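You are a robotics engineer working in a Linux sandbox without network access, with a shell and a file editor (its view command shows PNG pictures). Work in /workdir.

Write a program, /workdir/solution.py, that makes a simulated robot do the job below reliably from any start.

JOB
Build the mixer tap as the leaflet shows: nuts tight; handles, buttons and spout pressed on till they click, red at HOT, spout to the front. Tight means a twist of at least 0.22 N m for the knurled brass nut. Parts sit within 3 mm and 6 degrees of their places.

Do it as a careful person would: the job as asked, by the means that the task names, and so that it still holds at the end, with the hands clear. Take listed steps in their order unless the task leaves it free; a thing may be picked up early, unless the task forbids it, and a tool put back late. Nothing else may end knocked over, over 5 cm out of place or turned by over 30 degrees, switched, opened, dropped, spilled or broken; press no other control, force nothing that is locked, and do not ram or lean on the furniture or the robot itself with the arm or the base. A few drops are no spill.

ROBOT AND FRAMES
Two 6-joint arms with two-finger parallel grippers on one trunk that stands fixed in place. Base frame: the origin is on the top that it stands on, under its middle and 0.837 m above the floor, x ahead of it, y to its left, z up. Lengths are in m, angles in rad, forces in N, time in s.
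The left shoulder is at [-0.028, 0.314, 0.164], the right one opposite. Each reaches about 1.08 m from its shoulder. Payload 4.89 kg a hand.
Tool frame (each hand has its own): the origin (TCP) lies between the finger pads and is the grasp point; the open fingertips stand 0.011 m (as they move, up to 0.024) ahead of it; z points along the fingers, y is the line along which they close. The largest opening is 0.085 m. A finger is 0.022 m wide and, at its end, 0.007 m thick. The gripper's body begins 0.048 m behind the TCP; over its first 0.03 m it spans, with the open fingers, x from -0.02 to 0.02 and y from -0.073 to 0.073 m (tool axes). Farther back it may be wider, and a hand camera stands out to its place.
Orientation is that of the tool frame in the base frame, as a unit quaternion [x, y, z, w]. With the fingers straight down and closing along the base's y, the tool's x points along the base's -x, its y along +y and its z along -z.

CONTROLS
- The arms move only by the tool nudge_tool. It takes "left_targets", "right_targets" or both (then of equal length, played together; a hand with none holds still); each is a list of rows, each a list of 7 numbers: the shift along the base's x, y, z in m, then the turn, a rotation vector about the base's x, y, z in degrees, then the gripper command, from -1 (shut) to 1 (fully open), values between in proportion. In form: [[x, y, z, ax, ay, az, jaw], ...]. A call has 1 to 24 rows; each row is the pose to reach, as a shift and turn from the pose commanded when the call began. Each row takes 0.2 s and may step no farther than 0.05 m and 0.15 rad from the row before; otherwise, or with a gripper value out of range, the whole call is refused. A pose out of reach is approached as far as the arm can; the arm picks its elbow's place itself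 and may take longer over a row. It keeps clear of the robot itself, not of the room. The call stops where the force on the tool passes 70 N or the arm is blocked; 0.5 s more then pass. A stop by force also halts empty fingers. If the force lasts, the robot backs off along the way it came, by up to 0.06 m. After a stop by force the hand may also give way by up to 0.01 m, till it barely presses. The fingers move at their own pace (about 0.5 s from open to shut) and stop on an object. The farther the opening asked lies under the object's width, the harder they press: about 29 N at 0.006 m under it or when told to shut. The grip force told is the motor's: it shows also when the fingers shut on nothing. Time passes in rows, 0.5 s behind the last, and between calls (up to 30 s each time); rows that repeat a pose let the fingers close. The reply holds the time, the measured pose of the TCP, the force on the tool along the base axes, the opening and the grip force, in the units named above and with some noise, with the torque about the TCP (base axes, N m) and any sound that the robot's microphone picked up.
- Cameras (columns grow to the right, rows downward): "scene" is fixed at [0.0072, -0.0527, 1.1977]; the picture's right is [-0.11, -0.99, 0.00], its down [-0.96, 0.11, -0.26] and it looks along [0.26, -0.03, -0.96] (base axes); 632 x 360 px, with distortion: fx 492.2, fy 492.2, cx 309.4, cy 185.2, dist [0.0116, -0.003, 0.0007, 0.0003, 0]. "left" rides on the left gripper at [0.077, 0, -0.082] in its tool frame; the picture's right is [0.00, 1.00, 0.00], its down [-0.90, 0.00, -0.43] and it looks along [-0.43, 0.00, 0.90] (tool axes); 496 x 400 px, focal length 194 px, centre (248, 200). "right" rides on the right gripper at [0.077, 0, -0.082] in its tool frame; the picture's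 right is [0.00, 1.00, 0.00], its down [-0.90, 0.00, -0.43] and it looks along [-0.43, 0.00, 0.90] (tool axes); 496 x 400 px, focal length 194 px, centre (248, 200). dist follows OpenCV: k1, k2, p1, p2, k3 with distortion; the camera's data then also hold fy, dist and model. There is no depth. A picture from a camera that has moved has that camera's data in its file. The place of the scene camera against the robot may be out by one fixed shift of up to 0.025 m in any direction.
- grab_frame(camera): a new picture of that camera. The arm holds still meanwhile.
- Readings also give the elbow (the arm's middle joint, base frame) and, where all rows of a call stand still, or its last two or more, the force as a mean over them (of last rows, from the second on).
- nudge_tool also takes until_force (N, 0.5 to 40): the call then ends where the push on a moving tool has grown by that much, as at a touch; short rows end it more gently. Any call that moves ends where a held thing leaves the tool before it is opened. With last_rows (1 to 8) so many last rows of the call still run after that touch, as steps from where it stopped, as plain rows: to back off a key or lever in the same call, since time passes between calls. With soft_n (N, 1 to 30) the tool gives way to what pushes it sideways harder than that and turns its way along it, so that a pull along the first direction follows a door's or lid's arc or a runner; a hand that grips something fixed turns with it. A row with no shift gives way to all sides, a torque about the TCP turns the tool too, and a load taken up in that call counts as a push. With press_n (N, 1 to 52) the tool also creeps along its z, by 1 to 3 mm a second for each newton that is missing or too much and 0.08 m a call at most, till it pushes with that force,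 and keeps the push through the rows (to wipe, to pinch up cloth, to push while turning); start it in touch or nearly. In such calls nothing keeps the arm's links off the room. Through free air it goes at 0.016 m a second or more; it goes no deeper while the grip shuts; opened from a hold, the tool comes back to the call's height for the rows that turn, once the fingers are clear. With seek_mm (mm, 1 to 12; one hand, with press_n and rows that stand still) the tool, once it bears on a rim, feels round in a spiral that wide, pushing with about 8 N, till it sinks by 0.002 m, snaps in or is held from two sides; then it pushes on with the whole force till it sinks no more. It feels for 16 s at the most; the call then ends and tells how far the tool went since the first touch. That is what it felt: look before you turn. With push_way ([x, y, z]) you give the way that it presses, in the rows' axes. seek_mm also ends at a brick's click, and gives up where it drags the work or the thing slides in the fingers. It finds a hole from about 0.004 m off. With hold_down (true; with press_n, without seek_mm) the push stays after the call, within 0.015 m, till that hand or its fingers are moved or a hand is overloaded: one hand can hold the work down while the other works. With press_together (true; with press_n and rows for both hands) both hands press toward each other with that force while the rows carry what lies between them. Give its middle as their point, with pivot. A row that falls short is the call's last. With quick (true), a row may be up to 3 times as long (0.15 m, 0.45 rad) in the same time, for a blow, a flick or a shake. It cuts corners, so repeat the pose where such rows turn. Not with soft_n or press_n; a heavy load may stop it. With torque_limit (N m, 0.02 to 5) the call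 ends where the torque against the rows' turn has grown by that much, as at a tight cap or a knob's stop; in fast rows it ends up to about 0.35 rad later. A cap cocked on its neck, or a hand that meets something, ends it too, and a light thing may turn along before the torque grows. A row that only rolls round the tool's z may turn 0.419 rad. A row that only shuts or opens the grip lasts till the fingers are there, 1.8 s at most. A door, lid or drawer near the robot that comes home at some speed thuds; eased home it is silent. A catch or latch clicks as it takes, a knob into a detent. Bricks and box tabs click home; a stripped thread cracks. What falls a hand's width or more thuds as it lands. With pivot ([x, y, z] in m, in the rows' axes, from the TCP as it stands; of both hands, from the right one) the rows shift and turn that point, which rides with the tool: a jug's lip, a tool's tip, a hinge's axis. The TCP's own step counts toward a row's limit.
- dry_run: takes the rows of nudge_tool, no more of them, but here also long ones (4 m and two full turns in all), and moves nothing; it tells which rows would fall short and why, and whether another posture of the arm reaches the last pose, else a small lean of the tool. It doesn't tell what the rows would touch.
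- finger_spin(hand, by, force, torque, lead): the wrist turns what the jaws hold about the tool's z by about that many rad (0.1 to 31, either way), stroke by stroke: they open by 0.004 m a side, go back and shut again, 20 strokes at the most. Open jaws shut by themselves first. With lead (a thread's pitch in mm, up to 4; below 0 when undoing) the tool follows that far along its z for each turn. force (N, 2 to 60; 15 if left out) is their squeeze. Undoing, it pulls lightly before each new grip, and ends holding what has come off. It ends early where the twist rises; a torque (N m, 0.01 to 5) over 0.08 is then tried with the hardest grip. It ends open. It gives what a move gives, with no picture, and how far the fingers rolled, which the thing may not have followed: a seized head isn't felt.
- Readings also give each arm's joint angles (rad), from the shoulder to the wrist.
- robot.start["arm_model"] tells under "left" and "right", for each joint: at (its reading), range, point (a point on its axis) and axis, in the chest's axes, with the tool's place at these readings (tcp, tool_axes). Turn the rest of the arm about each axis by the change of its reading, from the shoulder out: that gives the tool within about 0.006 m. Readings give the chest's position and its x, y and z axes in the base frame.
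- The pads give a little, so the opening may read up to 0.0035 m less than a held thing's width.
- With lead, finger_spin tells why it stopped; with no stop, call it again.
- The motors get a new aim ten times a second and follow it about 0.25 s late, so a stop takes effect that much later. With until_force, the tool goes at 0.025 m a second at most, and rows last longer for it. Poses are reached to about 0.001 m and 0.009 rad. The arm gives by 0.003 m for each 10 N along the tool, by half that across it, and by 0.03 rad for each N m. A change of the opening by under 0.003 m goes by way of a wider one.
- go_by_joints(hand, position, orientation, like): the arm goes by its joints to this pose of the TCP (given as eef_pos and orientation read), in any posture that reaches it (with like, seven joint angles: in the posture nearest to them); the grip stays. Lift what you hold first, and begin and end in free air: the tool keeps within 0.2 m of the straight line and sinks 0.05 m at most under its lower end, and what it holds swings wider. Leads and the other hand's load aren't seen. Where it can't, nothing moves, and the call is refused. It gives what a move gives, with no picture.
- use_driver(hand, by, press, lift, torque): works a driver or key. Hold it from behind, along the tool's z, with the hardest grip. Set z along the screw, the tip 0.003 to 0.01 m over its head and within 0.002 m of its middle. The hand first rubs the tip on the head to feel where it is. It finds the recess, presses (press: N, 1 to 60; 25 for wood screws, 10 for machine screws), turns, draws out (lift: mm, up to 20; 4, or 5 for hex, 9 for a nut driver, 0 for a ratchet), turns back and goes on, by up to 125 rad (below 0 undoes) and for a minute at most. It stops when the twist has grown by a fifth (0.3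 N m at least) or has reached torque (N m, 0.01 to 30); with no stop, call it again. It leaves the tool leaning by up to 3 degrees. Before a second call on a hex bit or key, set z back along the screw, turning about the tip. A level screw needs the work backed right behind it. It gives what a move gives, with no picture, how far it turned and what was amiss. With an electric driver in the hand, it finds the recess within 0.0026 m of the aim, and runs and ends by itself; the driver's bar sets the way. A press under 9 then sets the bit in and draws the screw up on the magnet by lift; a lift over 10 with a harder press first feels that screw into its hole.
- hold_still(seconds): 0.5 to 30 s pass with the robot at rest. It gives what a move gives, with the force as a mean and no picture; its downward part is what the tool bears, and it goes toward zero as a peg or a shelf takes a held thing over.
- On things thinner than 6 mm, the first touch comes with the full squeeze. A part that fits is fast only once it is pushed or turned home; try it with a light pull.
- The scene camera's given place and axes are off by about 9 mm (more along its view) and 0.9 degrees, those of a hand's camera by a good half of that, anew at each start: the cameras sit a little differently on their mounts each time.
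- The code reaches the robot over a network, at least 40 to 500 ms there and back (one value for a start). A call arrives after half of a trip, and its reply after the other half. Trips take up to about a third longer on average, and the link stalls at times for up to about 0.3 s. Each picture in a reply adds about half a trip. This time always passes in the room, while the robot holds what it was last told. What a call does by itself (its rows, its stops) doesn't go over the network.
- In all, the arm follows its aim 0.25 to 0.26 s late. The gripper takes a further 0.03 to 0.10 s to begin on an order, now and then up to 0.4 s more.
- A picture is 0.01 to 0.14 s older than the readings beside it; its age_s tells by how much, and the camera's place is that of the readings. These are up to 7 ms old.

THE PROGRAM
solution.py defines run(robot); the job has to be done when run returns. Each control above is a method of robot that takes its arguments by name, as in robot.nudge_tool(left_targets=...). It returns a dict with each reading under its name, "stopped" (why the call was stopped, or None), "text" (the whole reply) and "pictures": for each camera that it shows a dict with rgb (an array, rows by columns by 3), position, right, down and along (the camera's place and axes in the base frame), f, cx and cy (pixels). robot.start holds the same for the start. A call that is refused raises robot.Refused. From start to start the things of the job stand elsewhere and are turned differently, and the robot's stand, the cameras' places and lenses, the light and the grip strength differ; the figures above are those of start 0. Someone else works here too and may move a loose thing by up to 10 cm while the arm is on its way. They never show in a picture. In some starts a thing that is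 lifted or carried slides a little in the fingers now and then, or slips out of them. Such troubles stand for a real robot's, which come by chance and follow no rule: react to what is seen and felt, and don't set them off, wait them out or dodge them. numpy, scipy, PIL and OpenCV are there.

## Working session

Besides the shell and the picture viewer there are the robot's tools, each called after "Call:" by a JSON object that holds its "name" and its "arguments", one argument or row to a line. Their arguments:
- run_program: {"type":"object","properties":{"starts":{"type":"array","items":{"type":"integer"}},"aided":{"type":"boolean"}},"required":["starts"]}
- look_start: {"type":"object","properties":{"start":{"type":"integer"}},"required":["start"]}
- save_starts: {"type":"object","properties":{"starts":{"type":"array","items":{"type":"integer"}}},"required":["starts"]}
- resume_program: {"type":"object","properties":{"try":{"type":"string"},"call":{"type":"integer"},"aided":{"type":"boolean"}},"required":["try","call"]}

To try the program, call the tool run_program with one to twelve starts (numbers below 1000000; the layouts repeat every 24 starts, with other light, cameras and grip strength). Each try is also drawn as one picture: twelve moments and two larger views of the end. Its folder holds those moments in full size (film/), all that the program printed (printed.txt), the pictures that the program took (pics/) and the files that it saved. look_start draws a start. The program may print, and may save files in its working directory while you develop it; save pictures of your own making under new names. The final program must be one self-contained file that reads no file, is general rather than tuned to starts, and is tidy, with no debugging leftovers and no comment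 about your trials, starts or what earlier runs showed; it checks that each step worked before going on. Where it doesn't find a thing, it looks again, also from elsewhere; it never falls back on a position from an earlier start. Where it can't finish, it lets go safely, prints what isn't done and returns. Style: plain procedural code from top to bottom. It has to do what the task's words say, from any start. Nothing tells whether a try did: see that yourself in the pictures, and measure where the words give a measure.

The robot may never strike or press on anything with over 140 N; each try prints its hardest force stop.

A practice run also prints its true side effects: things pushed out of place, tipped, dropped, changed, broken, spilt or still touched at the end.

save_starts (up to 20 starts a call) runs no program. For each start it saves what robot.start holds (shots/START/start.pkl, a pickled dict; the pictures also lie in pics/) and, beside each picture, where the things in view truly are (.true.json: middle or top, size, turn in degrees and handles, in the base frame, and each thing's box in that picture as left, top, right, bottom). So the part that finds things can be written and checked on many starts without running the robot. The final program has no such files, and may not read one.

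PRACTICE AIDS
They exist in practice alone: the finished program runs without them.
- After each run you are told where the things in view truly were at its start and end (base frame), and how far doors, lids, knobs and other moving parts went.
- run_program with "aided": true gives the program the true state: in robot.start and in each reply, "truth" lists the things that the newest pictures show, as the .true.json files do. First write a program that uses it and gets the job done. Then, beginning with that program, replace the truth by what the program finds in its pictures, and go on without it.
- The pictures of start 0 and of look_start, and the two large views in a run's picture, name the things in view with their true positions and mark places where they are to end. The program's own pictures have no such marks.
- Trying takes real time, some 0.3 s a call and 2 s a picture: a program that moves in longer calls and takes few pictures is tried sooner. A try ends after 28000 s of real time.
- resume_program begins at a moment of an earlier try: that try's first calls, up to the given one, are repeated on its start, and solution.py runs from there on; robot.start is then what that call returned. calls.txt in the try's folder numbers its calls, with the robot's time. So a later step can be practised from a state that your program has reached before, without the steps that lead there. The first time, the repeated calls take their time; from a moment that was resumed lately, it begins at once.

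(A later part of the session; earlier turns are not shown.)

```bash
cd /workdir && cat lg.sh tl.sh tt.sh par.sh flow.py fake.py rest.py state.py sub.py; cat t34.py | head -60; ls runs | tail -8; ls runs/034_start2 | head -30
```

```text
#!/bin/bash
# ./lg.sh run start [from-pattern] : condensed log
grep -v '   \. \|   view\|stock' runs/$1_start$2/log.txt | cut -c1-${3:-200}
#!/bin/bash
# ./tl.sh run start pattern [n] : detailed log from the last match of a pattern
f=runs/$1_start$2/log.txt; n=$(grep -n "$3" $f | ${5:-tail} -1 | cut -d: -f1)
tail -n +$n $f | grep -v 'stock\|   view' | sed -e "s/{'until_force': /{u/; s/{'stopped': 'stopped in row \([0-9]*\) ([a-z]* hand): touch'}/TOUCH\1/; s/   \. nudge//; s/  */ /g" | cut -c1-230 | head -${4:-30}
#!/bin/bash
# ./tt.sh run start : one line per tighten
awk '/===== tighten/{printf "\n%s %s %s: ", $1,$2,$5} /turning/{printf "%s %s %s | ", $4,$6,$7} /torque_limit/{lim=($6+0); t=""; for(i=1;i<=NF;i++){if($i=="T")t=$(i+1); if($i=="row")r=$(i+1); if($i=="w")w=$(i+1)}; n++; if($0~/stopped/) printf "[%s r%s T%s w%.1f] ", ($0~/0.15}/?"a":"B"), r, t, w*1000; else printf "%s%s ", ($0~/0.15}/?"":"B"), t} /TROUBLE/{printf "\n%s\n", $0}' runs/$1_start$2/log.txt | cut -c1-${3:-900}
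#!/bin/bash
# ./par.sh script N
export OMP_NUM_THREADS=1 OPENBLAS_NUM_THREADS=1
python3 $1 "range(0,$2,2)" $3 > /tmp/a.txt 2>&1 & python3 $1 "range(1,$2,2)" $3 > /tmp/b.txt 2>&1; wait; cat /tmp/a.txt /tmp/b.txt
# whole flow on a kinematic stand-in with stubbed vision:  python3 flow.py "range(0,14)"
import sys,pickle,time,glob,os
G={}; exec(compile(open('solution.py').read(),'solution.py','exec'),G); globals().update({k:v for k,v in G.items() if k!='__name__'})
RUNS=sorted(glob.glob('runs/02[56]_*')); load=lambda f:pickle.load(open(f,'rb'))
class Fake:
    def __init__(s,start): s.r={k:v for k,v in start.items() if k not in('pictures','truth')}; s.start=dict(s.r); s.t=0; s.calls=0; s.turn=0; s.w=0
    def grab_frame(s,camera):
        tcp,tool=pose_of(camera); A=tool@np.array([[0,1,0],[-.9,0,-.43],[-.43,0,.9]]).T
        return dict(pictures={camera:dict(rgb=np.zeros((400,496,3),np.uint8),right=A[:,0],down=A[:,1],along=A[:,2],position=tcp+tool@[.077,0,-.082],f=193.5,cx=248,cy=200)})
    def hold_still(s,seconds): s.t+=seconds; s.calls+=1; return s.r
    def nudge_tool(s,**kw):
        h='left' if 'left_targets' in kw else 'right'; rows=np.array(kw[h+'_targets']); assert len(rows)<=24
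        d=np.diff(np.vstack([np.zeros(7),rows]),axis=0); assert length(d[:,:3]).max()<=0.05 and length(d[:,3:6]).max()*DEG<=0.15,(length(d[:,:3]).max(),length(d[:,3:6]).max()*DEG)
        s.r=dict(s.r); s.r['stopped']=None; s.r['heard']=None; s.r['text']=''; s.r[h+'_torque']=[0,0,0]; row=rows[-1].copy()
        if 'torque_limit' in kw:
            s.turn+=abs(row[5])
            if s.turn>1080: row=rows[0].copy(); s.r['stopped']='torque'; s.r[h+'_torque']=[0,0,kw['torque_limit']]; s.turn*=kw['torque_limit']<0.2
        p=np.array(s.r[h+'_eef_pos'])+row[:3]; R=turn(row[3:6]*DEG)@Rotation.from_quat(s.r[h+'_orientation']).as_matrix()
        if now.load and kw.get('until_force',9)<=3 and row[2]<0:
            f=p+R@now.load.origin; z=SEATS[now.load.kind][1] if stack_under(f) else -1
            if f[2]<z: p[2]+=z-f[2]; s.r['stopped']='touch'; s.r['heard']='snap'
        q=joints_for(h,p,R); assert not np.isnan(q[0]),(p,R)
        s.r[h+'_eef_pos']=p; s.r[h+'_orientation']=Rotation.from_matrix(R).as_quat(); s.r[h+'_joint angles']=np.insert(q,2,0)
        w=(rows[-1,6]+1)/2*0.085; s.r[h+'_grip_width']=w if w>0.001 else s.w
        s.t+=0.7+(max(len(rows)*.2,length(rows[-1,:3])/0.025) if 'until_force' in kw else len(rows)*.2); s.calls+=1; s.r['clock']=s.t; return s.r
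G['fit']=lambda v,p,*a,**k:(p,0.8); G['slide']=lambda v,p,*a,**k:p; G['sureness']=lambda *a:1.3; G['take_stock']=lambda v:None
G['colour_match']=lambda *a:0.8
G['pickle']=SimpleNamespace(dump=lambda *a:0); G['open']=lambda f,m:open(f'/tmp/flow{os.getpid()}.txt' if f=='log.txt' else '/dev/null',m)
_t,_n=G['take'],G['tighten']
def tk(p): F.w=GRIPS[p.part.kind][0]; _t(p)
def tn(s): F.w=0.035; _n(s)
G['take'],G['tighten']=tk,tn
for i in eval(sys.argv[1]):
    X=load(f'cache/things{i}.pk'); n=int(RUNS[i].split('start')[1])%24; F=Fake(load(f'shots/{n}/start.pkl')); t0=time.time()
    def sv():
        if now.tap: return
        G['look_over']('right'); G['look_over']('left'); now.leaflet=X[-1]; P=[thing(*x) for x in X[:-1]]; now.tray,now.tap,now.loose=P[0],P[1:5],P[5:]; now.floor=TRAVEL_FLOOR
    G['survey']=sv; lf=f'/tmp/flow{os.getpid()}.txt'; open(lf,'w'); G['run'](F); L=open(lf).read(); os.rename(lf,f'/tmp/flow_{i}.txt')
    print(i,n,'sim %d calls %d cpu %d'%(F.t,F.calls,time.time()-t0),len(now.tap)-4,[l[-70:] for l in L.split('\n') if 'TROUBLE' in l][:6],L[L.index('Traceback'):][-(500 if i<2 else 100):] if 'Traceback' in L else '',flush=True)
from dev import *
class Fake:
    """kinematic stand-in"""
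    def __init__(s,start):
        s.r={k:v for k,v in start.items() if k not in('pictures','truth')}; s.start=dict(s.r); s.t=0; s.calls=0; s.trace=[]
    def nudge_tool(s,**kw):
        h='left' if 'left_targets' in kw else 'right'; rows=np.array(kw[h+'_targets']); assert len(rows)<=24
        d=np.diff(np.vstack([np.zeros(7),rows]),axis=0); assert length(d[:,:3]).max()<=0.05 and length(d[:,3:6]).max()*DEG<=0.15,(length(d[:,:3]).max(),length(d[:,3:6]).max()*DEG)
        p=np.array(s.r[h+'_eef_pos'])+rows[-1,:3]; R=turn(rows[-1,3:6]*DEG)@Rotation.from_quat(s.r[h+'_orientation']).as_matrix()
        q=joints_for(h,p,R); assert not np.isnan(q[0]),(p,R)
        s.r=dict(s.r); s.r[h+'_eef_pos']=p; s.r[h+'_orientation']=Rotation.from_matrix(R).as_quat(); s.r[h+'_joint angles']=np.insert(q,2,0); s.r['stopped']=None
        s.r[h+'_grip_width']=max((rows[-1,6]+1)/2*0.085,now.held_width if now.load else 0)
        s.t+=0.5+(max(len(rows)*.2,length(rows[-1,:3])/0.025) if 'until_force' in kw else len(rows)*.2); s.calls+=1; s.r['clock']=s.t; return s.r
# restore(view file): the program's state as it was when that view was taken
from dev import *
def restore(f, nviews=1):
    d=os.path.dirname(f); fs=sorted(glob.glob(d+'/s[0-9]*.pkl')); k=fs.index(f)
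    vs=[loadview(g) for g in fs[k-nviews+1:k+1]]; p=load(f)
    class R: start=vs[-1].read
    begin(R); T=vs[-1].things; now.tray=T[0]
    n=1+max(i for i,t in enumerate(T) if i>0 and (t.kind in('plate','socket') or t.origin[2]>0.04 and min(length(level(t.origin-s.origin)) for s in T[2:5])<0.004 and all(u.kind in('plate','socket') or u.origin[2]>0.04 for u in T[1:i])))
    now.tap,now.loose=T[1:n],T[n:]; now.busy=vs[-1].hand; now.floor=TRAVEL_FLOOR
    S=p if 'tint' in p else load(f"cache/state_{d.split('start')[1]}.pk")
    now.tint={h:np.array(t,np.float32) for h,t in S['tint'].items()}; now.leaflet=tuple(np.array(x) for x in S['leaflet'])
    now.mount[now.busy]=p['mount']; now.jaw={h:width_of(h) for h in HANDS}
    return vs
def views_of(run,start): return sorted(glob.glob(f'runs/{run}_start{start}/s[0-9]*.pkl'))
# python3 state.py runs/032_start0 ... : caches the survey result of a start for dev runs (cache/state_N.pk)
from dev import *
for d in sys.argv[1:]:
    vs=[loadview(f) for f in sorted(glob.glob(d+'/s0*.pkl'))[:17]]; views={h:[v for v in vs if v.hand==h] for h in HANDS}
    class R: start=vs[-1].read
    begin(R); sys.modules["dev"].look_over=lambda h:views[h]; survey()
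    s0=load(f"shots/{int(d.split('start')[1])}/start.pkl") if os.path.exists(f"shots/{int(d.split('start')[1])}/start.pkl") else None
    S=dict(key=s0['left_eef_pos']+s0['right_eef_pos'],mount={h:m.tolist() for h,m in now.mount.items()},tint={h:m.tolist() for h,m in now.tint.items()},leaflet=[x.tolist() for x in now.leaflet],things=[(p.kind,p.origin.tolist(),p.axes.tolist()) for p in things()])
    pickle.dump(S,open(f"cache/state_{d.split('start')[1]}.pk",'wb')); print(d,now.mount,len(now.loose))
    for h in HANDS:
        p,u,n=finger_edges(views[h],now.mount[h]); o=dot(u-project(views[h][0],p),n); k=np.cumsum([0]+[len(spread(l,2)) for l in FINGER_EDGES for s in (1,-1)])
        print('  finger px',np.array([np.median(o[a:b]) for a,b in zip(k,k[1:])]))
def sub(f,a,b,n=1):
    s=open(f).read(); assert s.count(a)>=1,(f,a); open(f,'w').write(s.replace(a,b) if n==0 else s.replace(a,b,n))
def cut(f,a,b,new):
    s=open(f).read(); i=s.index(a); j=s.index(b,i+1) if b else len(s); open(f,'w').write(s[:i]+new+s[j:])
from rest import *
def placed(run,start):
    L=open(f'runs/{run}_start{start}/log.txt').read().split('\n'); last=None
    for l in L:
        m=re.search(r'view (s\d+_\w+)',l)
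        if m: last=m.group(1)
        if 'PLACED' in l: yield f'runs/{run}_start{start}/{last}.pkl', l
ims=[]
for s in (0,2,3,4):
  for f,l in placed('034',s):
    v,=restore(f); refit_tap([v]); p=now.tap[-1]; oth=now.tap[:-1]
    if p.kind=='nut': oth=[o for o in oth]
    (q,),sc=fit([v],slide([v],[p],[UP],0.003,oth),[UP],[],oth)
    # the next part there, which is absent
    st=int(np.argmin([length(level(p.origin-t.origin)) for t in now.tap[1:4]]))+1
    nxt=[k for k,t in STEPS[STEPS.index((p.kind,st))+1:] if t==st]
    txt=''
    if nxt:
        n=seat_of(nxt[0],st); (q2,),sc2=fit([v],slide([v],[n],[UP],0.003,now.tap),[UP],[],now.tap); txt='| absent %s %.2f dz %.1f col %.2f'%(n.kind,sc2,(q2.origin-n.origin)[2]*1000,colour_match([v],q2))
    if p.kind=='seal':
        def red(o):
            pts=level(o)+ring(0.0065,0.048,24); vis=in_sight(v,pts)&~hidden_by_rim(pts,o)
            return np.round(np.percentile((sample(v.planes,project(v,pts)[None])[0]-now.tint[v.hand])[vis],[50,75],axis=0),2).tolist() if vis.any() else None
        def hidden_by_rim(pts,o):
            t=(0.056-pts[:,2])/(v.place[2]-pts[:,2]); return length(level(pts+(v.place-pts)*t[:,None]-o))>0.0097
        txt+=' '+str(red(p.origin))
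    print(s,p.kind,st,'score %.2f dz %.1f col %.2f'%(sc,(q.origin-p.origin)[2]*1000,colour_match([v],q)),txt)
    if s==2 or p.kind=='seal': ims.append(zoom(v,middle_of(p),half=45,size=200,text=f'{s} {p.kind}'))
sheet(ims,7)
032_start4
033_start0
033_start3
033_start4
034_start0
034_start2
034_start3
034_start4
calls.txt
film
film.png
log.txt
pics
printed.txt
s018_left.pkl
s019_left.pkl
s020_left.pkl
s021_left.pkl
s022_left.pkl
s023_left.pkl
s024_left.pkl
s025_left.pkl
s026_left.pkl
s027_left.pkl
s028_left.pkl
s029_left.pkl
s030_right.pkl
s031_right.pkl
s032_right.pkl
s033_right.pkl
s034_right.pkl
s035_right.pkl
s036_right.pkl
s037_right.pkl
s038_right.pkl
s039_right.pkl
s040_right.pkl
s041_right.pkl
```

```bash
cd /workdir && grep -n "===== tighten" runs/034_start2/log.txt; L=$(grep -n "===== tighten" runs/034_start2/log.txt | head -1 | cut -d: -f1); sed -n "$L,$((L+62))p" runs/034_start2/log.txt | cut -c1-250
```

```text
257:[200 330s] ===== tighten 1
379:[313 546s] ===== tighten 3
572:[497 894s] ===== tighten 2
[200 330s] ===== tighten 1
[200 330s] turning right lean -0 120
[201 333s]    . nudge right 4  [ 402.8 -212.7  141.9] F [-0.3, -0.5, 0.0] w 0.0443   
[203 334s]    view s039_right
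[203 334s] refit_tap 0.66 [0.5 0.6 0. ] -0.03
[204 338s]    . nudge right 13 {'until_force': 5} [ 403.3 -212.4   90. ] F [0.4, -0.1, -0.5] w 0.0443   
[205 340s]    . nudge right 2 {'until_force': 5} [ 403.5 -212.3   82.9] F [-0.1, -1.1, -0.1] w 0.0443   
[206 341s]    . nudge right 2 {'until_force': 5} [ 403.3 -212.3   78.9] F [0.5, -0.8, 0.1] w 0.0443   
[207 342s]    . nudge right 2  [ 403.4 -212.3   78.9] F [0.3, 1.1, 0.3] w 0.0443   
[208 344s]    . nudge right 2  [ 402.8 -212.7   78.9] F [-2.6, -3.2, 0.9] w 0.0348   
[209 347s]    . nudge right 13 {'torque_limit': 0.15} [ 402.3 -212.6   78.5] F [-1.6, -3.0, 0.3] w 0.0348  T 0.03 
[210 348s]    . nudge right 2 {'torque_limit': 0.15} [ 402.3 -212.5   78.5] F [-2.7, -2.9, 1.1] w 0.0348  T 0.03 
[211 350s]    . nudge right 2  [ 403.  -212.1   78.5] F [-0.7, 0.1, 0.1] w 0.0442   
[212 353s]    . nudge right 13  [ 403.1 -212.2   78.1] F [0.4, 0.3, 0.1] w 0.0442   
[213 354s]    . nudge right 2  [ 403.3 -212.2   79. ] F [-0.4, 0.0, -0.8] w 0.0442   
[214 356s]    . nudge right 2  [ 402.8 -212.7   78.8] F [-2.7, -1.7, 0.5] w 0.0349   
[215 359s]    . nudge right 13 {'torque_limit': 0.15} [ 402.4 -212.8   78.4] F [-3.0, -3.3, 3.6] w 0.0349  T 0.02 
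[216 360s]    . nudge right 2 {'torque_limit': 0.15} [ 402.3 -212.7   78.3] F [-2.9, -1.6, 3.6] w 0.0349  T 0.04 
[217 362s]    . nudge right 2  [ 402.3 -212.7   78.3] F [0.2, 0.2, 0.4] w 0.0445   
[218 366s]    . nudge right 13  [ 403.7 -212.3   78. ] F [0.3, -0.6, -0.2] w 0.0445   
[219 367s]    . nudge right 2  [ 403.7 -212.4   77.9] F [0.3, 0.4, 0.0] w 0.0445   
[220 368s]    . nudge right 2  [ 403.2 -213.    77.8] F [-3.0, -2.3, 1.1] w 0.035   
[221 371s]    . nudge right 13 {'torque_limit': 0.15} [ 401.7 -213.3   77. ] F [-4.5, -5.3, 1.3] w 0.035  T -0.01 
[222 373s]    . nudge right 2 {'torque_limit': 0.15} [ 401.6 -213.    76.9] F [-7.3, -2.9, 3.3] w 0.035  T -0.01 
[223 374s]    . nudge right 2  [ 401.6 -213.    76.9] F [-0.1, 0.7, -0.8] w 0.0443   
[224 378s]    . nudge right 14  [ 403.2 -212.4   77.2] F [-0.3, -0.6, 0.6] w 0.0443   
[225 379s]    . nudge right 2  [ 403.  -212.1   77.1] F [0.4, 0.6, -1.1] w 0.0443   
[226 381s]    . nudge right 2  [ 402.4 -212.6   76.9] F [-2.4, -1.8, -0.4] w 0.0348   
[227 384s]    . nudge right 13 {'torque_limit': 0.15} [ 402.  -212.7   76.5] F [-2.8, -2.0, 0.5] w 0.0348  T 0.09 
[228 386s]    . nudge right 2 {'torque_limit': 0.15} [ 401.9 -212.6   76.4] F [-3.9, -3.7, 1.0] w 0.0348  T 0.03 
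[229 387s]    . nudge right 2  [ 401.9 -212.6   76.4] F [-0.7, 0.2, -1.1] w 0.0444   
[230 391s]    . nudge right 13  [ 402.8 -212.1   77. ] F [0.8, -0.3, 0.1] w 0.0444   
[231 392s]    . nudge right 2  [ 402.7 -212.1   77.5] F [-0.3, -0.3, -0.2] w 0.0444   
[232 393s]    . nudge right 2  [ 401.9 -212.5   77.5] F [-2.5, -1.4, 0.1] w 0.0349   
[233 396s]    . nudge right 13 {'torque_limit': 0.15} [ 401.9 -212.6   77. ] F [-2.5, 2.8, 0.7] w 0.0349  T 0.00 
[234 398s]    . nudge right 2 {'torque_limit': 0.15} [ 401.9 -212.6   77. ] F [-3.1, 2.1, 0.5] w 0.0349  T 0.01 
[235 399s]    . nudge right 2  [ 402.9 -213.5   76.8] F [0.3, -0.2, -0.1] w 0.0445   
[236 402s]    . nudge right 13  [ 402.4 -212.8   76.1] F [1.1, 0.0, 0.4] w 0.0445   
[237 404s]    . nudge right 2  [ 401.9 -213.    76.2] F [-1.1, 0.3, -0.5] w 0.0445   
[238 406s]    . nudge right 2  [ 402.2 -212.7   76.4] F [0.3, -0.6, 0.4] w 0.0348   
[239 409s]    . nudge right 13 {'torque_limit': 0.15} [ 401.8 -212.6   76. ] F [-0.8, -0.5, 0.1] w 0.0348  T 0.05 
[240 410s]    . nudge right 2 {'torque_limit': 0.15} [ 401.7 -212.6   75.9] F [0.5, -0.8, 0.2] w 0.0348  T -0.01 
[241 412s]    . nudge right 2  [ 401.8 -212.6   75.9] F [-0.1, -0.4, -1.2] w 0.0445   
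[242 415s]    . nudge right 13  [ 402.  -213.    75.3] F [-0.4, 0.0, -0.7] w 0.0445   
[243 416s]    . nudge right 2  [ 402.  -212.7   76. ] F [0.2, 0.1, 0.5] w 0.0445   
[244 418s]    . nudge right 2  [ 402.2 -212.5   76.2] F [-0.8, -1.1, 0.3] w 0.0347   
[245 422s]    . nudge right 13 {'torque_limit': 0.15} [ 402.  -212.5   75.7] F [-2.2, 2.5, 0.8] w 0.0347  T 0.01 
[246 423s]    . nudge right 2 {'torque_limit': 0.15} [ 402.  -212.5   75.6] F [-2.8, 3.6, 0.9] w 0.0347  T 0.04 
[247 424s]    . nudge right 2  [ 402.  -212.5   75.6] F [0.7, 0.0, 0.1] w 0.0444   
[248 428s]    . nudge right 14  [ 402.  -212.4   75.4] F [0.6, 0.2, -0.3] w 0.0444   
[249 429s]    . nudge right 2  [ 402.1 -212.4   75.3] F [-0.2, 0.0, 0.1] w 0.0444   
[250 431s]    . nudge right 2  [ 402.  -212.6   75.3] F [-0.9, -0.6, 1.5] w 0.0347   
[251 434s]    . nudge right 13 {'torque_limit': 0.15} [ 401.6 -212.5   74.9] F [-0.7, -0.7, 0.6] w 0.0347  T 0.02 
[252 435s]    . nudge right 2 {'torque_limit': 0.15} [ 401.7 -212.7   74.8] F [-1.7, 3.2, 0.8] w 0.0347  T 0.03 
[253 437s]    . nudge right 2  [ 402.6 -213.5   74.6] F [-0.6, -0.4, -0.6] w 0.0442   
[254 440s]    . nudge right 14  [ 401.8 -212.4   74.5] F [0.6, -0.3, 0.6] w 0.0442   
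[255 441s]    . nudge right 2  [ 401.5 -212.5   75.2] F [-1.5, -0.5, -0.1] w 0.0442   
[256 443s]    . nudge right 2  [ 401.6 -212.5   75.2] F [-0.4, 0.2, 0.5] w 0.0348   
[257 446s]    . nudge right 13 {'torque_limit': 0.15} [ 402.2 -212.4   74.9] F [-0.3, 0.8, 1.2] w 0.0348  T 0.07 
[258 447s]    . nudge right 2 {'torque_limit': 0.15} [ 402.2 -212.5   74.8] F [-0.4, -0.5, -0.1] w 0.0348  T 0.06 
[259 449s]    . nudge right 2  [ 402.2 -212.5   74.8] F [0.0, 0.2, -0.5] w 0.0444   
[260 452s]    . nudge right 13  [ 402.2 -212.5   74. ] F [-0.5, -0.1, 0.0] w 0.0444   
[261 453s]    . nudge right 2  [ 402.2 -212.4   73.9] F [0.8, -0.7, -0.6] w 0.0444   
```

```bash
cd /workdir && sed -n "320,378p" runs/034_start2/log.txt | sed -e 's/   \. nudge//; s/  */ /g' | cut -c1-330 | grep -v "w 0.044" | head -40; for s in 0 2 3 4; do ./tt.sh 034 $s 700; echo; done
```

```text
[262 455s] right 2 [ 401.9 -212.6 74. ] F [-3.1, -1.8, 1.1] w 0.0347 
[263 456s] right 13 {'torque_limit': 0.15} [ 401.8 -212.6 73.9] F [-0.8, 0.2, -0.3] w 0.0347 T -0.18 {'stopped': 'stopped in row 3 (right hand): the torque grew by the amount asked; the commanded pose is now the measured one'}
[266 460s] right 2 [ 401.7 -212.6 74.5] F [0.4, 0.5, -0.3] w 0.0355 
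[267 462s] right 17 {'torque_limit': 0.33} [ 401.7 -212.6 74.7] F [-1.3, 0.6, -0.2] w 0.0348 T -0.19 {'stopped': 'stopped in row 6 (right hand): the torque grew by the amount asked; the commanded pose is now the measured one'}
[270 467s] right 2 [ 401.6 -212.7 74.7] F [1.0, -0.7, -0.2] w 0.0363 
[271 469s] right 17 {'torque_limit': 0.33} [ 401.5 -212.3 74.4] F [-0.2, 0.5, 0.4] w 0.0353 T -0.04 {'stopped': 'stopped in row 8 (right hand): the torque grew by the amount asked; the commanded pose is now the measured one'}
[274 474s] right 2 [ 402. -213. 74.6] F [-1.5, 0.2, 1.0] w 0.0359 
[275 476s] right 17 {'torque_limit': 0.33} [ 401.3 -212.3 74.7] F [0.3, -0.5, 0.8] w 0.0351 T 0.01 {'stopped': 'stopped in row 8 (right hand): the torque grew by the amount asked; the commanded pose is now the measured one'}
[278 480s] right 2 [ 401.5 -212.7 74.6] F [-2.4, -0.3, 1.2] w 0.0358 
[279 483s] right 17 {'torque_limit': 0.33} [ 401.7 -213.3 74.5] F [-1.1, -0.1, 1.6] w 0.0348 T 0.01 {'stopped': 'stopped in row 8 (right hand): the torque grew by the amount asked; the commanded pose is now the measured one'}
[282 487s] right 2 [ 401.7 -213.2 74.5] F [0.9, -0.6, 1.2] w 0.0361 
[283 493s] right 17 {'torque_limit': 0.33} [ 401.4 -212.1 73.7] F [-3.7, -1.6, 1.3] w 0.0352 T 0.34 
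[287 497s] view s040_right
[287 497s] ===== nut 3
[287 497s] plan nut right lean 0 [0, 0] room 7.4 open 49 tilt 0 [ 504.2 -394.3 0. ] -> [439.9 -64.7 53. ]
[288 502s] right 13 [ 504. -394.7 105.4] F [0.3, 0.1, 0.3] w 0.0495 
[290 503s] view s041_right
[290 503s] colour 0.77 score 0.84 nut
[290 503s] closer [0.7 0.6 0. ] TRUTH-est [ 0. -0.3 -0.5] tilt 0 yaw -96.0
[291 504s] right 1 [ 505.3 -393.6 105.7] F [-0.3, 0.4, 0.4] w 0.0495 
[292 508s] right 17 {'until_force': 5} [ 504.6 -393.5 38.3] F [0.4, 0.3, -0.1] w 0.0495 
[293 510s] right 3 {'until_force': 5} [ 504.7 -393.5 30.1] F [0.1, 0.4, -1.2] w 0.0495 
[294 511s] right 2 {'until_force': 5} [ 505.8 -393. 26.2] F [0.6, -0.3, -0.1] w 0.0495 
[295 512s] right 2 [ 505. -393.6 26.2] F [0.8, 0.1, 0.8] w 0.0495 
[296 514s] right 2 [ 505. -393.5 26.1] F [-0.2, -0.4, -1.1] w 0.0359 
[297 516s] right 4 [ 505.2 -394.1 45.5] F [0.7, 0.4, -0.2] w 0.0359 
[297 516s] load [ 0.2 0. 26.1] [ 0. 0. -1.]
[298 517s] right 3 [ 504.5 -393.7 109.7] F [0.9, 0.1, -0.5] w 0.0359 
[299 520s] right 10 [447.6 -34.9 146.3] F [-0.4, 0.6, -0.8] w 0.0359 
[301 522s] view s042_right
[301 522s] refit_load score 0.77 [-0. 0. -0.] turn [ 0. -0. 0.] TRUTH-est [ 0.4 0.2 -0.5] tilt 0 yaw -51.0
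[301 522s] refit_tap 0.69 [-1. -0.9 0. ] -0.94
[301 522s] guide 0.73 cartridge top-socket [-0.2 0. 0. ] TRUTH-est [ 0.1 0.8 -0.3] tilt 0 yaw 33.0
[302 524s] right 2 [439.9 -66.4 142.7] F [0.1, 0.5, -0.2] w 0.0359 
[303 525s] right 1 {'until_force': 5} [439.8 -66.1 141. ] F [0.5, 1.3, -0.6] w 0.0359 foot [ -0.4 -0.4 114.9] 
[304 526s] right 2 {'until_force': 5} [440.2 -66. 134.2] F [0.3, 0.4, -0.5] w 0.0359 foot [ 0. -0.3 108.1] 
[305 527s] right 2 {'until_force': 5} [440.3 -65.8 129.7] F [-0.2, 0.2, -1.2] w 0.0359 foot [ 0.1 -0.1 103.6] 
[306 529s] right 2 [440.4 -65.7 129.8] F [-0.4, -0.7, -1.2] w 0.0359 
[307 534s] right 24 {'until_force': 3.5} [440. -65.5 101. ] F [-0.1, 0.5, -1.0] w 0.0359 foot [-0.2 0.2 74.9] 
[308 539s] right 22 {'until_force': 3.5} [439.7 -65.3 79. ] F [0.2, 0.7, -0.1] w 0.0359 foot [-0.5 0.5 52.9] {'stopped': 'stopped in row 20 (right hand): touch'}

[204 294s] TROUBLE the fingers did not get the nut

[236 346s] 1: right -0 120 | 0.04 0.06 0.03 0.00 0.06 0.00 0.04 0.06 0.06 0.01 0.04 0.01 -0.02 0.01 0.04 0.08 0.04 [a r2 T-0.07 w35.8] [a r2 T0.05 w35.1] [B r3 T-0.25 w34.7] [B r3 T0.09 w35.0] [B r3 T0.08 w35.1] [B r3 T-0.04 w35.0] [B r3 T-0.01 w35.0] [B r3 T-0.26 w34.5] [B r3 T0.14 w34.8] [B r3 T-0.07 w34.8] [B r3 T0.07 w35.1] [B r3 T0.12 w34.9] [B r3 T-0.12 w34.6] [B r3 T0.20 w34.8] [B r3 T-0.15 w34.6] [B r3 T0.03 w34.7] [B r3 T-0.18 w34.7] [B r3 T-0.05 w34.5] [B r3 T-0.02 w34.7] [B r3 T-0.09 w34.7] [B r3 T-0.01 w34.6] [B r3 T-0.01 w35.0] [B r3 T-0.20 w34.7] [B r3 T-0.21 w34.7] [B r3 T-0.15 w34.9] [B r3 T-0.02 w34.7] [B r3 T-0.10 w35.1] [B r3 T-0.09 w35.1] [B r3 T-0.04 w34.7] [B r3 T-0.23 
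[966 1287s] TROUBLE the fingers did not get the nut

[966 1287s] 1: right -0 120 | 
[976 1300s] TROUBLE the fingers did not get the nut


[200 330s] 1: right -0 120 | 0.03 0.03 0.02 0.04 -0.01 -0.01 0.09 0.03 0.00 0.01 0.05 -0.01 0.01 0.04 0.02 0.03 0.07 0.06 [a r3 T-0.18 w34.7] [B r6 T-0.19 w34.8] [B r8 T-0.04 w35.3] [B r8 T0.01 w35.1] [B r8 T0.01 w34.8] B0.34 
[313 546s] 3: right -0 120 | 0.02 0.06 0.01 -0.01 0.04 0.01 0.03 0.01 0.06 0.00 -0.01 0.04 0.01 0.05 0.01 -0.03 0.06 0.07 [a r3 T-0.23 w34.5] [B r5 T-0.19 w34.6] [B r6 T0.01 w35.4] [B r6 T0.00 w35.4] [B r6 T-0.04 w34.6] [B r6 T0.13 w34.8] [B r6 T-0.07 w34.8] [B r7 T-0.04 w35.3] [B r7 T0.07 w35.1] [B r6 T-0.03 w34.6] [B r7 T0.02 w34.9] [B r6 T0.00 w34.5] [B r6 T0.02 w34.8] [B r6 T0.02 w34.8] [B r6 T0.04 w34.7] [B r7 T0.03 w34.8] [B r6 T-0.05 w34.7] [B r7 T0.01 w35.4] [B r7 T-0.03 w34.9] [B r7 T0.04 w35.0] [B r7 T-0.02 w35.1] B0.29 
[497 894s] 2: right 27 120 | 0.05 0.03 0.08 0.07 0.09 0.04 0.00 -0.03 0.02 -0.03 0.02 0.02 0.10 -0.04 0.02 0.00 0.00 0.00 [a r4 T-0.16 w34.7] B0.06 B-0.03 B0.03 B-0.02 B-0.02 B0.01 B-0.03 B-0.04 B0.03 B0.03 B-0.01 B-0.02 [B r11 T0.04 w35.2] B0.03 B-0.01 B0.04 B0.02 B0.07 [B r2 T0.01 w35.8] [B r2 T-0.01 w35.8] B0.10 B0.05 B0.03 B0.06 
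[897 1659s] TROUBLE the fingers did not get the blue button

[1058 1953s] TROUBLE it slipped out of the fingers

[1072 1978s] TROUBLE no spout can be got hold of


[207 306s] 1: right -0 120 | 0.04 0.04 0.05 0.01 0.04 -0.01 0.01 0.01 0.03 -0.03 0.03 0.06 0.00 0.00 0.02 0.00 -0.02 0.14 [B r4 T-0.29 w34.8] [B r6 T-0.37 w34.8] [B r6 T-0.18 w34.9] [B r7 T-0.31 w34.8] [B r7 T-0.01 w34.8] [B r8 T0.00 w34.7] [B r7 T-0.06 w34.7] [B r7 T-0.16 w34.8] [B r7 T-0.08 w34.7] [B r8 T-0.08 w34.5] [B r7 T0.03 w34.7] [B r8 T-0.08 w34.9] [B r8 T0.00 w35.1] [B r8 T-0.09 w34.9] [B r8 T0.03 w34.9] [B r8 T-0.07 w35.2] [B r8 T0.00 w34.6] [B r8 T-0.04 w34.7] [B r8 T0.03 w34.8] [B r8 T-0.01 w34.6] [B r8 T-0.03 w34.9] [B r8 T-0.05 w34.9] [B r8 T-0.12 w35.0] [B r8 T0.06 w34.8] [B r8 T-0.01 w34.9] [B r8 T-0.08 w34.8] [B r8 T0.15 w34.5] [B r8 T-0.04 w34.7] [B r8 T0.02 w35.1] [B r8 T
[568 892s] 3: right -0 120 | 0.03 0.03 0.04 0.01 0.01 0.05 0.05 0.00 0.09 0.03 0.03 0.03 0.08 0.03 0.01 0.09 -0.03 0.06 [a r3 T-0.11 w35.8] [B r11 T-0.24 w34.6] [B r2 T-0.25 w34.7] [B r2 T-0.38 w34.8] [B r3 T-0.11 w34.9] [B r3 T-0.01 w34.8] [B r3 T-0.01 w34.7] [B r3 T-0.20 w34.9] [B r3 T-0.04 w34.6] [B r3 T-0.03 w34.9] [B r3 T-0.10 w34.7] [B r3 T-0.06 w34.9] [B r3 T-0.05 w34.9] [B r3 T-0.04 w34.8] [B r3 T-0.09 w34.7] [B r3 T-0.04 w34.9] [B r3 T-0.04 w34.7] [B r3 T-0.17 w34.4] [B r3 T-0.06 w35.0] [B r3 T-0.02 w35.0] [B r3 T-0.01 w34.8] [B r3 T-0.01 w34.4] [B r3 T-0.20 w34.8] [B r3 T0.00 w35.0] [B r3 T-0.08 w34.9] [B r3 T-0.06 w34.7] [B r3 T-0.01 w34.8] [B r3 T0.11 w34.9] [B r3 T-0.04 w34.9] [
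[1428 2000s] 2: right 27 120 | 0.06 -0.01 0.08 0.06 0.00 0.02 0.00 0.03 -0.02 -0.02 -0.03 0.03 0.01 0.00 -0.01 -0.03 -0.06 0.08 [a r4 T0.00 w34.9] B0.42 
[1552 2218s] TROUBLE it slipped out of the fingers

[1621 2345s] TROUBLE no cover can be got hold of


[198 278s] 1: right -0 120 | 0.01 0.00 0.02 0.05 0.03 0.03 0.02 0.02 0.04 -0.06 0.02 -0.01 0.02 -0.02 -0.01 -0.01 0.03 0.08 [a r3 T-0.11 w36.0] [B r3 T-0.18 w35.7] [B r2 T-0.18 w34.9] [B r2 T-0.37 w34.6] [B r2 T-0.54 w34.7] [B r3 T-0.23 w34.8] [B r3 T-0.32 w34.6] [B r3 T-0.24 w34.5] [B r3 T-0.27 w34.9] [B r3 T-0.23 w34.8] [B r3 T-0.03 w34.9] [B r3 T-0.27 w34.9] [B r3 T-0.24 w34.6] [B r3 T-0.11 w34.8] [B r3 T-0.28 w34.9] [B r3 T-0.14 w34.9] [B r3 T-0.13 w34.6] [B r3 T-0.26 w34.8] [B r3 T-0.17 w35.0] [B r3 T-0.22 w34.8] [B r3 T-0.27 w34.9] [B r3 T-0.19 w35.0] [B r3 T-0.18 w35.0] [B r3 T-0.13 w34.9] [B r3 T-0.16 w34.6] [B r3 T-0.25 w34.7] [B r3 T-0.21 w34.7] [B r3 T-0.30 w34.8] [B r3 T-0.26 w34
[1138 1360s] TROUBLE the fingers did not get the nut

[1138 1360s] 1: right -0 120 | [a r5 T-0.15 w36.1] [B r3 T-0.25 w36.2] [B r2 T-0.06 w35.6] [B r2 T-0.09 w35.0] [B r2 T-0.03 w35.2] [B r2 T-0.08 w35.1] [B r2 T-0.05 w35.5] [B r2 T-0.02 w35.4] [B r2 T-0.06 w34.9] [B r2 T-0.03 w35.0] [B r2 T-0.02 w35.1] [B r2 T-0.01 w35.3] [B r2 T-0.03 w35.0] [B r2 T0.14 w35.2] [B r2 T-0.02 w35.5] [B r2 T-0.06 w35.2] [B r2 T-0.03 w35.0] [B r2 T0.00 w35.2] [B r2 T-0.03 w35.1] [B r2 T-0.01 w35.2] [B r2 T-0.04 w35.1] [B r2 T-0.02 w35.2] [B r2 T-0.03 w35.4] [B r2 T-0.06 w35.3] [B r2 T-0.07 w35.2] [B r2 T-0.05 w35.0] [B r2 T0.00 w35.1] [B r2 T-0.07 w35.5] [B r2 T-0.02 w35.2] [B r2 T-0.04 w34.7] [B r2 T-0.01 w35.3] [B r2 T-0.02 w35.1] [B r2 T0.00 w35.3] [B r2 T-0.04 
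[2007 2317s] TROUBLE the fingers did not get the nut
```

```bash
cd /workdir && grep -h -o "'heard': '[^']*'" runs/034_*/log.txt runs/033_*/log.txt | sort | uniq -c; ./tl.sh 034 2 "===== cover 1" 200 head | grep -n "guide\|foot\|press\|=====\|PLACED\|heard" | cut -c1-250 | head -90
```

```text
      1 'heard': 'pop'
      4 'heard': 'snap'
      1 'heard': 'thud'
1:[662 1268s] ===== cover 1
18:[676 1291s] guide 0.54 cartridge top-socket [-0.5 -1.2 0. ] TRUTH-est [ 1.5 1. -0.3] tilt 0 yaw -115.0
20:[678 1295s] right 2 {u5} [ 398.1 -214.1 142.6] F [0.2, 0.0, -1.1] w 0.0439 foot [ -0.6 -1.1 115.8] 
21:[679 1296s] right 3 {u5} [ 397.8 -214.9 134.7] F [-0.8, -0.4, -0.6] w 0.0439 foot [ -0.7 -2.1 107.9] 
22:[680 1298s] right 2 {u5} [ 397.9 -214.8 130. ] F [0.9, -0.4, -0.5] w 0.0439 foot [ -0.6 -2. 103.2] 
27:[685 1308s] right 24 {u3.5} [ 398.2 -214.2 102. ] F [0.1, 1.0, -0.9] w 0.0439 foot [-0.3 -1. 75.2] 
28:[686 1310s] right 24 {u3.5} [ 399.1 -214.1 95.7] F [1.2, 1.0, -0.5] w 0.0439 foot [ 0.6 -1.1 68.9] TOUCH7
29:[687 1312s] right 6 {'press_n': np.float64(5.0), 'push_way': [0, 0, -1]} [ 398.3 -214.2 90.4] F [2.6, 2.2, -0.5] w 0.0439 foot [-0.2 -1.2 63.6] 
34:[692 1318s] right 21 {u3.5} [ 398.2 -214.3 90.8] F [-0.7, 0.6, 0.3] w 0.0439 foot [-0.4 -1.5 64. ] TOUCH4
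35:[693 1320s] right 6 {'press_n': np.float64(5.0), 'push_way': [0, 0, -1]} [ 398.4 -214.3 90.4] F [-0.1, -0.5, 4.8] w 0.0439 foot [-0.2 -1.5 63.6] 
40:[698 1328s] right 21 {u3.5} [ 399.3 -214.5 80.2] F [-0.4, 0.2, -0.8] w 0.0439 foot [ 0.7 -1.3 53.4] TOUCH13
41:[699 1330s] right 6 {'press_n': np.float64(5.0), 'push_way': [0, 0, -1]} [ 399.5 -214.2 72.9] F [-1.2, 0.4, 4.0] w 0.0439 foot [ 0.9 -1.2 46.1] 
42:[699 1330s] seated foot [ 0.9 -1.2 46.1] clicked False
46:[703 1334s] PLACED cover TRUTH-est [-0.3 -0.6 0. ] tilt 0 yaw -41.0
47:[703 1334s] ===== cover 3
67:[720 1362s] guide 0.53 cartridge top-socket [-0.7 0.4 0. ] TRUTH-est [ 1.6 -0.8 -0.3] tilt 0 yaw 33.0
69:[722 1366s] right 2 {u5} [437.4 -65.8 142.6] F [0.4, 0.1, -0.9] w 0.0437 foot [ -0.1 0.3 115.5] 
70:[723 1367s] right 2 {u5} [436.8 -66.3 134.3] F [0.3, 1.4, -1.2] w 0.0437 foot [ -0.5 -0.1 107.2] 
71:[724 1368s] right 1 {u5} [437.1 -66.2 130.8] F [-0.9, -1.0, -0.6] w 0.0437 foot [ -0.2 0. 103.7] 
76:[729 1378s] right 24 {u3.5} [437. -65.7 102.9] F [0.5, 0.2, -0.8] w 0.0437 foot [-0.5 0.4 75.8] 
77:[730 1380s] right 24 {u3.5} [437.1 -65.9 97.2] F [1.0, 0.2, -0.2] w 0.0437 foot [-0.4 0.2 70.1] TOUCH6
78:[731 1382s] right 6 {'press_n': np.float64(5.0), 'push_way': [0, 0, -1]} [437.6 -66. 92. ] F [1.5, -1.5, 0.0] w 0.0437 foot [ 0.1 0.1 64.9] 
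84:[737 1390s] right 22 {u3.5} [437.1 -65.7 92.1] F [0.1, 0.0, -0.1] w 0.0437 foot [-0.4 0.4 65. ] TOUCH4
85:[738 1392s] right 6 {'press_n': np.float64(5.0), 'push_way': [0, 0, -1]} [437.3 -65.9 90.7] F [-0.9, -0.6, 5.2] w 0.0437 foot [-0.1 0.2 63.6] 
91:[744 1399s] right 21 {u3.5} [438.1 -65.4 90.6] F [-0.4, 0.1, -0.7] w 0.0437 foot [ 0.6 0.6 63.5] TOUCH4
92:[745 1401s] right 6 {'press_n': np.float64(5.0), 'push_way': [0, 0, -1]} [437.9 -65.7 90.3] F [-0.9, -1.1, 5.0] w 0.0437 foot [ 0.5 0.2 63.2] 
98:[751 1409s] right 20 {u3.5} [436.8 -65.9 90.7] F [2.7, -2.2, 0.5] w 0.0437 foot [-0.5 0.2 63.6] TOUCH4
99:[752 1411s] right 6 {'press_n': np.float64(5.0), 'push_way': [0, 0, -1]} [436.8 -65.9 90.7] F [3.9, -0.4, 4.3] w 0.0437 foot [-0.4 0.2 63.6] 
105:[758 1418s] right 21 {u3.5} [437. -66.2 90.9] F [-0.2, 0.6, -0.6] w 0.0437 foot [-0.5 -0.2 63.8] TOUCH4
106:[759 1420s] right 6 {'press_n': np.float64(5.0), 'push_way': [0, 0, -1]} [437.7 -66.6 86.7] F [-0.2, -0.3, -0.2] w 0.0437 foot [ 0.2 -0.6 59.6] 
109:[762 1426s] right 18 {u3.5} [438.1 -66.6 73.5] F [0.8, -0.4, 0.0] w 0.0437 foot [ 0.6 -0.3 46.4] TOUCH16
110:[763 1428s] right 6 {'press_n': np.float64(5.0), 'push_way': [0, 0, -1]} [438.1 -66.2 72.9] F [-0.8, -1.2, 4.5] w 0.0437 foot [ 0.6 -0.1 45.8] 
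111:[763 1428s] seated foot [ 0.6 -0.1 45.8] clicked False
115:[767 1432s] PLACED cover TRUTH-est [-0.4 -0.3 0. ] tilt 0 yaw 13.0
116:[767 1432s] ===== handle 1
136:[784 1463s] guide 0.77 cartridge top-socket [ 0.6 -1. 0. ] TRUTH-est [ 0.1 1.4 -0.3] tilt 0 yaw -115.0
138:[786 1467s] right 3 {u5} [ 401.8 -217.6 148.8] F [-0.3, 0.3, -0.8] w 0.0358 foot [ 1. -1.5 115.9] 
139:[787 1468s] right 3 {u5} [ 401.3 -217.5 140.7] F [-0.9, -0.2, -0.6] w 0.0358 foot [ 0.4 -1.4 107.8] 
140:[788 1469s] right 2 {u5} [ 401.5 -217.7 136.8] F [0.1, -0.5, -0.3] w 0.0358 foot [ 0.6 -1.6 103.9] 
145:[793 1476s] right 22 {u3.5} [ 401.2 -216.5 132.5] F [0.1, 0.1, 0.1] w 0.0358 foot [ 0.4 -0.3 99.6] TOUCH7
146:[794 1478s] right 6 {'press_n': np.float64(10.0), 'push_way': [0, 0, -1]} [ 401. -215.7 119.1] F [-1.7, 2.8, -0.2] w 0.0358 foot [ 0.2 0.6 86.2] 
147:[795 1480s] right 8 {'press_n': 22, 'push_way': [0, 0, -1]} [ 400.4 -215.6 113.6] F [-9.4, 5.1, 22.7] w 0.0358 foot [-0.4 0.7 80.7] {'heard': 'snap'}
148:[795 1480s] seated foot [-0.4 0.7 80.7] clicked True
152:[799 1485s] PLACED handle TRUTH-est [-0.1 0.2 -0.5] tilt 0 yaw -14.0
153:[799 1485s] ===== handle 3
172:[815 1515s] guide 0.76 cartridge top-socket [-0.8 -0.8 0. ] TRUTH-est [ 1.8 0.5 -0.3] tilt 0 yaw 33.0
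174:[817 1519s] right 3 {u5} [434.2 -68.1 149.3] F [-0.4, -0.1, -0.7] w 0.0365 foot [ -0.5 -1.1 115.6] 
175:[818 1521s] right 3 {u5} [433.8 -68.2 141.1] F [-0.1, 0.5, -0.7] w 0.0357 foot [ -1.1 -1. 107.4] 
176:[819 1522s] right 1 {u5} [434. -68.1 137.3] F [-0.1, -0.7, -1.0] w 0.0357 foot [ -0.9 -0.9 103.6] 
178:[821 1525s] right 22 {u3.5} [434.1 -67.8 134.4] F [-0.4, 0.8, 0.6] w 0.0357 foot [ -0.6 -0.6 100.7] TOUCH6
179:[822 1527s] right 6 {'press_n': np.float64(10.0), 'push_way': [0, 0, -1]} [434.3 -67.7 134.4] F [-2.5, -0.7, 10.1] w 0.0357 foot [ -0.3 -0.6 100.7] 
185:[828 1534s] right 22 {u3.5} [433.6 -66.6 134.5] F [0.5, 0.8, -0.5] w 0.0357 foot [ -1.1 0.5 100.8] TOUCH4
186:[829 1536s] right 6 {'press_n': np.float64(10.0), 'push_way': [0, 0, -1]} [433.4 -66.7 134.4] F [-2.7, -2.7, 9.3] w 0.0357 foot [ -1.2 0.5 100.7] 
192:[835 1545s] right 22 {u3.5} [435.4 -67.6 128.1] F [0.5, 0.3, -0.2] w 0.0357 foot [ 0.7 -0.5 94.4] TOUCH10
193:[836 1547s] right 6 {'press_n': np.float64(10.0), 'push_way': [0, 0, -1]} [435.4 -67.1 115. ] F [1.1, 2.3, 7.0] w 0.0357 foot [ 0.9 -0. 81.3] {'heard': 'snap'}
194:[836 1547s] seated foot [ 0.9 -0. 81.3] clicked True
195:[837 1549s] right 2 [435.4 -67.1 114.9] F [0.1, -0.7, -0.4] w 0.0465 {'heard': 'pop'}
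198:[840 1551s] PLACED handle TRUTH-est [-0.4 -0.2 -1.5] tilt 0 yaw -14.0
199:[840 1551s] ===== red button 1
```

```bash
cd /workdir && grep -B12 -A6 "slipped out" runs/034_start2/log.txt | sed -e 's/   \. nudge//; s/  */ /g' | cut -c1-330; echo ------; grep -B6 -A4 "slipped out" runs/034_start3/log.txt | sed -e 's/   \. nudge//; s/  */ /g' | cut -c1-330; cat dev.py; cat t33.py
```

```text
[1050 1940s] view s097_right
[1050 1940s] colour 0.63 score 0.65 spout
[1050 1940s] closer [0.1 0.9 0. ] TRUTH-est [ 0.6 -1.9 0.5] tilt 0 yaw 3.0
[1051 1941s] right 1 [ 434.8 -479.2 158.3] F [-0.5, 0.2, 0.2] w 0.0298 
[1052 1945s] right 16 {'until_force': 5} [ 435.6 -479.3 98.5] F [-0.5, -1.0, 0.4] w 0.0298 
[1053 1946s] right 3 {'until_force': 5} [ 435. -478.6 89.6] F [-0.1, -0.4, -0.5] w 0.0298 
[1054 1947s] right 1 {'until_force': 5} [ 435. -478.9 86.2] F [-0.1, 0.5, -0.2] w 0.0298 
[1055 1948s] right 2 [ 434.9 -478.8 86.2] F [-0.3, 0.6, 0.0] w 0.0298 
[1056 1950s] right 2 [ 435.3 -479.3 86.2] F [-0.6, -0.1, 0.1] w 0.0161 
[1057 1952s] right 5 [ 435.1 -478.8 106.1] F [0.2, 0.1, -0.5] w 0.0161 
[1057 1952s] load [ 0.3 0. 76.2] [ 0. 0. -1.]
[1058 1953s] right 3 [ 434.5 -478.8 162.9] F [-0.3, 0.7, 0.2] w 0.0 
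[1058 1953s] TROUBLE it slipped out of the fingers
[1058 1953s] LOOK ROUND [ 434.5 -478.8 0. ]
[1059 1954s] right 2 [ 433.6 -438.9 150.5] F [-0.3, -0.5, 0.3] w 0.0505 
[1061 1956s] view s098_right
[1062 1960s] right 14 [ 395. -480.3 149.4] F [-0.7, 0.5, 0.4] w 0.0505 
[1064 1961s] view s099_right
[1065 1965s] right 14 [ 436.4 -519.2 149.3] F [-0.4, -0.4, -0.5] w 0.0505 
------
[1548 2212s] right 2 [ 201.5 -245.4 27.8] F [-0.1, -0.7, -0.4] w 0.0581 
[1549 2213s] right 2 [ 201.6 -245.3 27.8] F [0.2, -0.9, 1.2] w 0.0428 
[1550 2215s] right 4 [ 201.9 -244.6 48.4] F [-0.4, -0.7, 0.6] w 0.0428 
[1550 2215s] load [ 1. 0. 27.9] [-0.1228 -0. -0.9924]
[1551 2216s] right 3 [ 201.1 -246.5 112.1] F [-0.1, 0.4, -0.7] w 0.0428 
[1552 2218s] right 10 [ 277.2 -166.9 210.1] F [0.3, 0.0, 0.8] w 0.0004 {'stopped': 'stopped in row 7 (right hand): the held thing left the tool; the commanded pose is now the measured one', 'heard': 'thud'}
[1552 2218s] TROUBLE it slipped out of the fingers
[1552 2218s] LOOK ROUND [ 277.2 -166.9 0. ]
[1553 2220s] right 2 [ 270.8 -127.8 150.5] F [0.1, 0.4, 0.4] w 0.0504 
[1555 2221s] view s060_right
[1556 2224s] right 14 [ 237. -172.8 150.5] F [0.1, 0.3, 0.0] w 0.0504 
import glob,pickle,sys,time,re,os
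exec(''.join(open(f).read() for f in sorted(glob.glob('src/[a-z]_*.py'))))
np.set_printoptions(suppress=True,linewidth=200,precision=2)
def load(f): return pickle.load(open(f,'rb'))
def loadview(f,mount=None,h=None):
    p=load(f); r=p['read']
    if h is None: h=min(('left','right'),key=lambda h:np.linalg.norm(np.array(r[h+'_eef_pos'])-p['position']))
    v=make_view(h,p,np.array(r[h+'_eef_pos']),Rotation.from_quat(r[h+'_orientation']).as_matrix(),r[h+'_grip_width'],p.get('robot',np.zeros((0,4)))); v.held=[thing(*x) for x in p.get('held',[])]; v.things=[thing(*x) for x in p.get('things',[])]; v.truth=p.get('truth'); v.hand=h; v.rgb=p['rgb']; v.read=r; v.name=f
    if int(f.split('runs/')[1][:3])<32: v.given=(np.array(p['position']),Rotation.from_matrix(np.column_stack([p[k] for k in ('right','down','along')])).as_matrix()); v.place,v.axes=v.given
    if mount is None: mount=p.get('mount')
    if mount is not None: correct_view(v,np.array(mount[h] if isinstance(mount,dict) else mount))
    return v
M0={'left':[3.78,-1.43,-7.17,0.17,0.08,0.06],'right':[1.28,-6.94,6.25,0.14,-0.39,-0.24]}
M2={'left':[-3.91,-1.59,-14.57,-0.25,0.32,0.32],'right':[1.43,-5.34,14.43,-0.25,0.02,0.18]}
def V(run,n,m=M0): return loadview(glob.glob(f'runs/{run}*/s{n:03d}*')[0],m)
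def zoom(v,centre,pts=(),half=50,size=380,text='',gamma=0.7):
    c=project(v,np.array(centre)); s=size/(2*half)
    im=cv2.warpAffine(v.rgb[...,::-1].copy(),np.array([[s,0,size/2-s*c[0]],[0,s,size/2-s*c[1]]]),(size,size),flags=cv2.INTER_CUBIC)
    im=(255*(im/255.)**gamma).astype(np.uint8)
    if len(pts):
      for u in (project(v,pts)-c)*s+size/2:
        if abs(u).max()<1e4: cv2.circle(im,(int(u[0]*8),int(u[1]*8)),8,(0,255,0),-1,cv2.LINE_AA,3)
    cv2.putText(im,text,(3,13),0,0.42,(0,255,255),1); return im
def sheet(ims,nc,name='v/a.png'):
    ims=list(ims)
    while len(ims)%nc: ims.append(ims[0]*0)
    cv2.imwrite(name,np.vstack([np.hstack(ims[i:i+nc]) for i in range(0,len(ims),nc)]))
def Rz(deg): return turn(UP*deg*DEG)
from rest import *
vs=restore(views_of('034',2)[-1],4)
print([p.kind for p in now.tap],now.loose)
t=time.time(); take_stock(vs); print(time.time()-t)
p=now.loose[0]; print(p.kind,p.origin*1000,p.axes,middle_of(p)*1000,tilt_of(p.axes)/DEG,[t for t in vs[-1].truth if 'swan' in t['name']])
sheet([zoom(v,middle_of(p),outline(v,[p])[0],half=110,size=400) for v in vs],4)
t=time.time(); print('direct',plan_move(p,seat_of('spout',2)),time.time()-t)
t=time.time(); print('relay',plan_relay(p),time.time()-t)
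print([(round(g[0],4),round(g[1]/DEG),g[2],g[3]) for g in grips_for(p)][:30])
pickle.dump((p.origin,p.axes),open('cache/spout_lying.pk','wb'))
```

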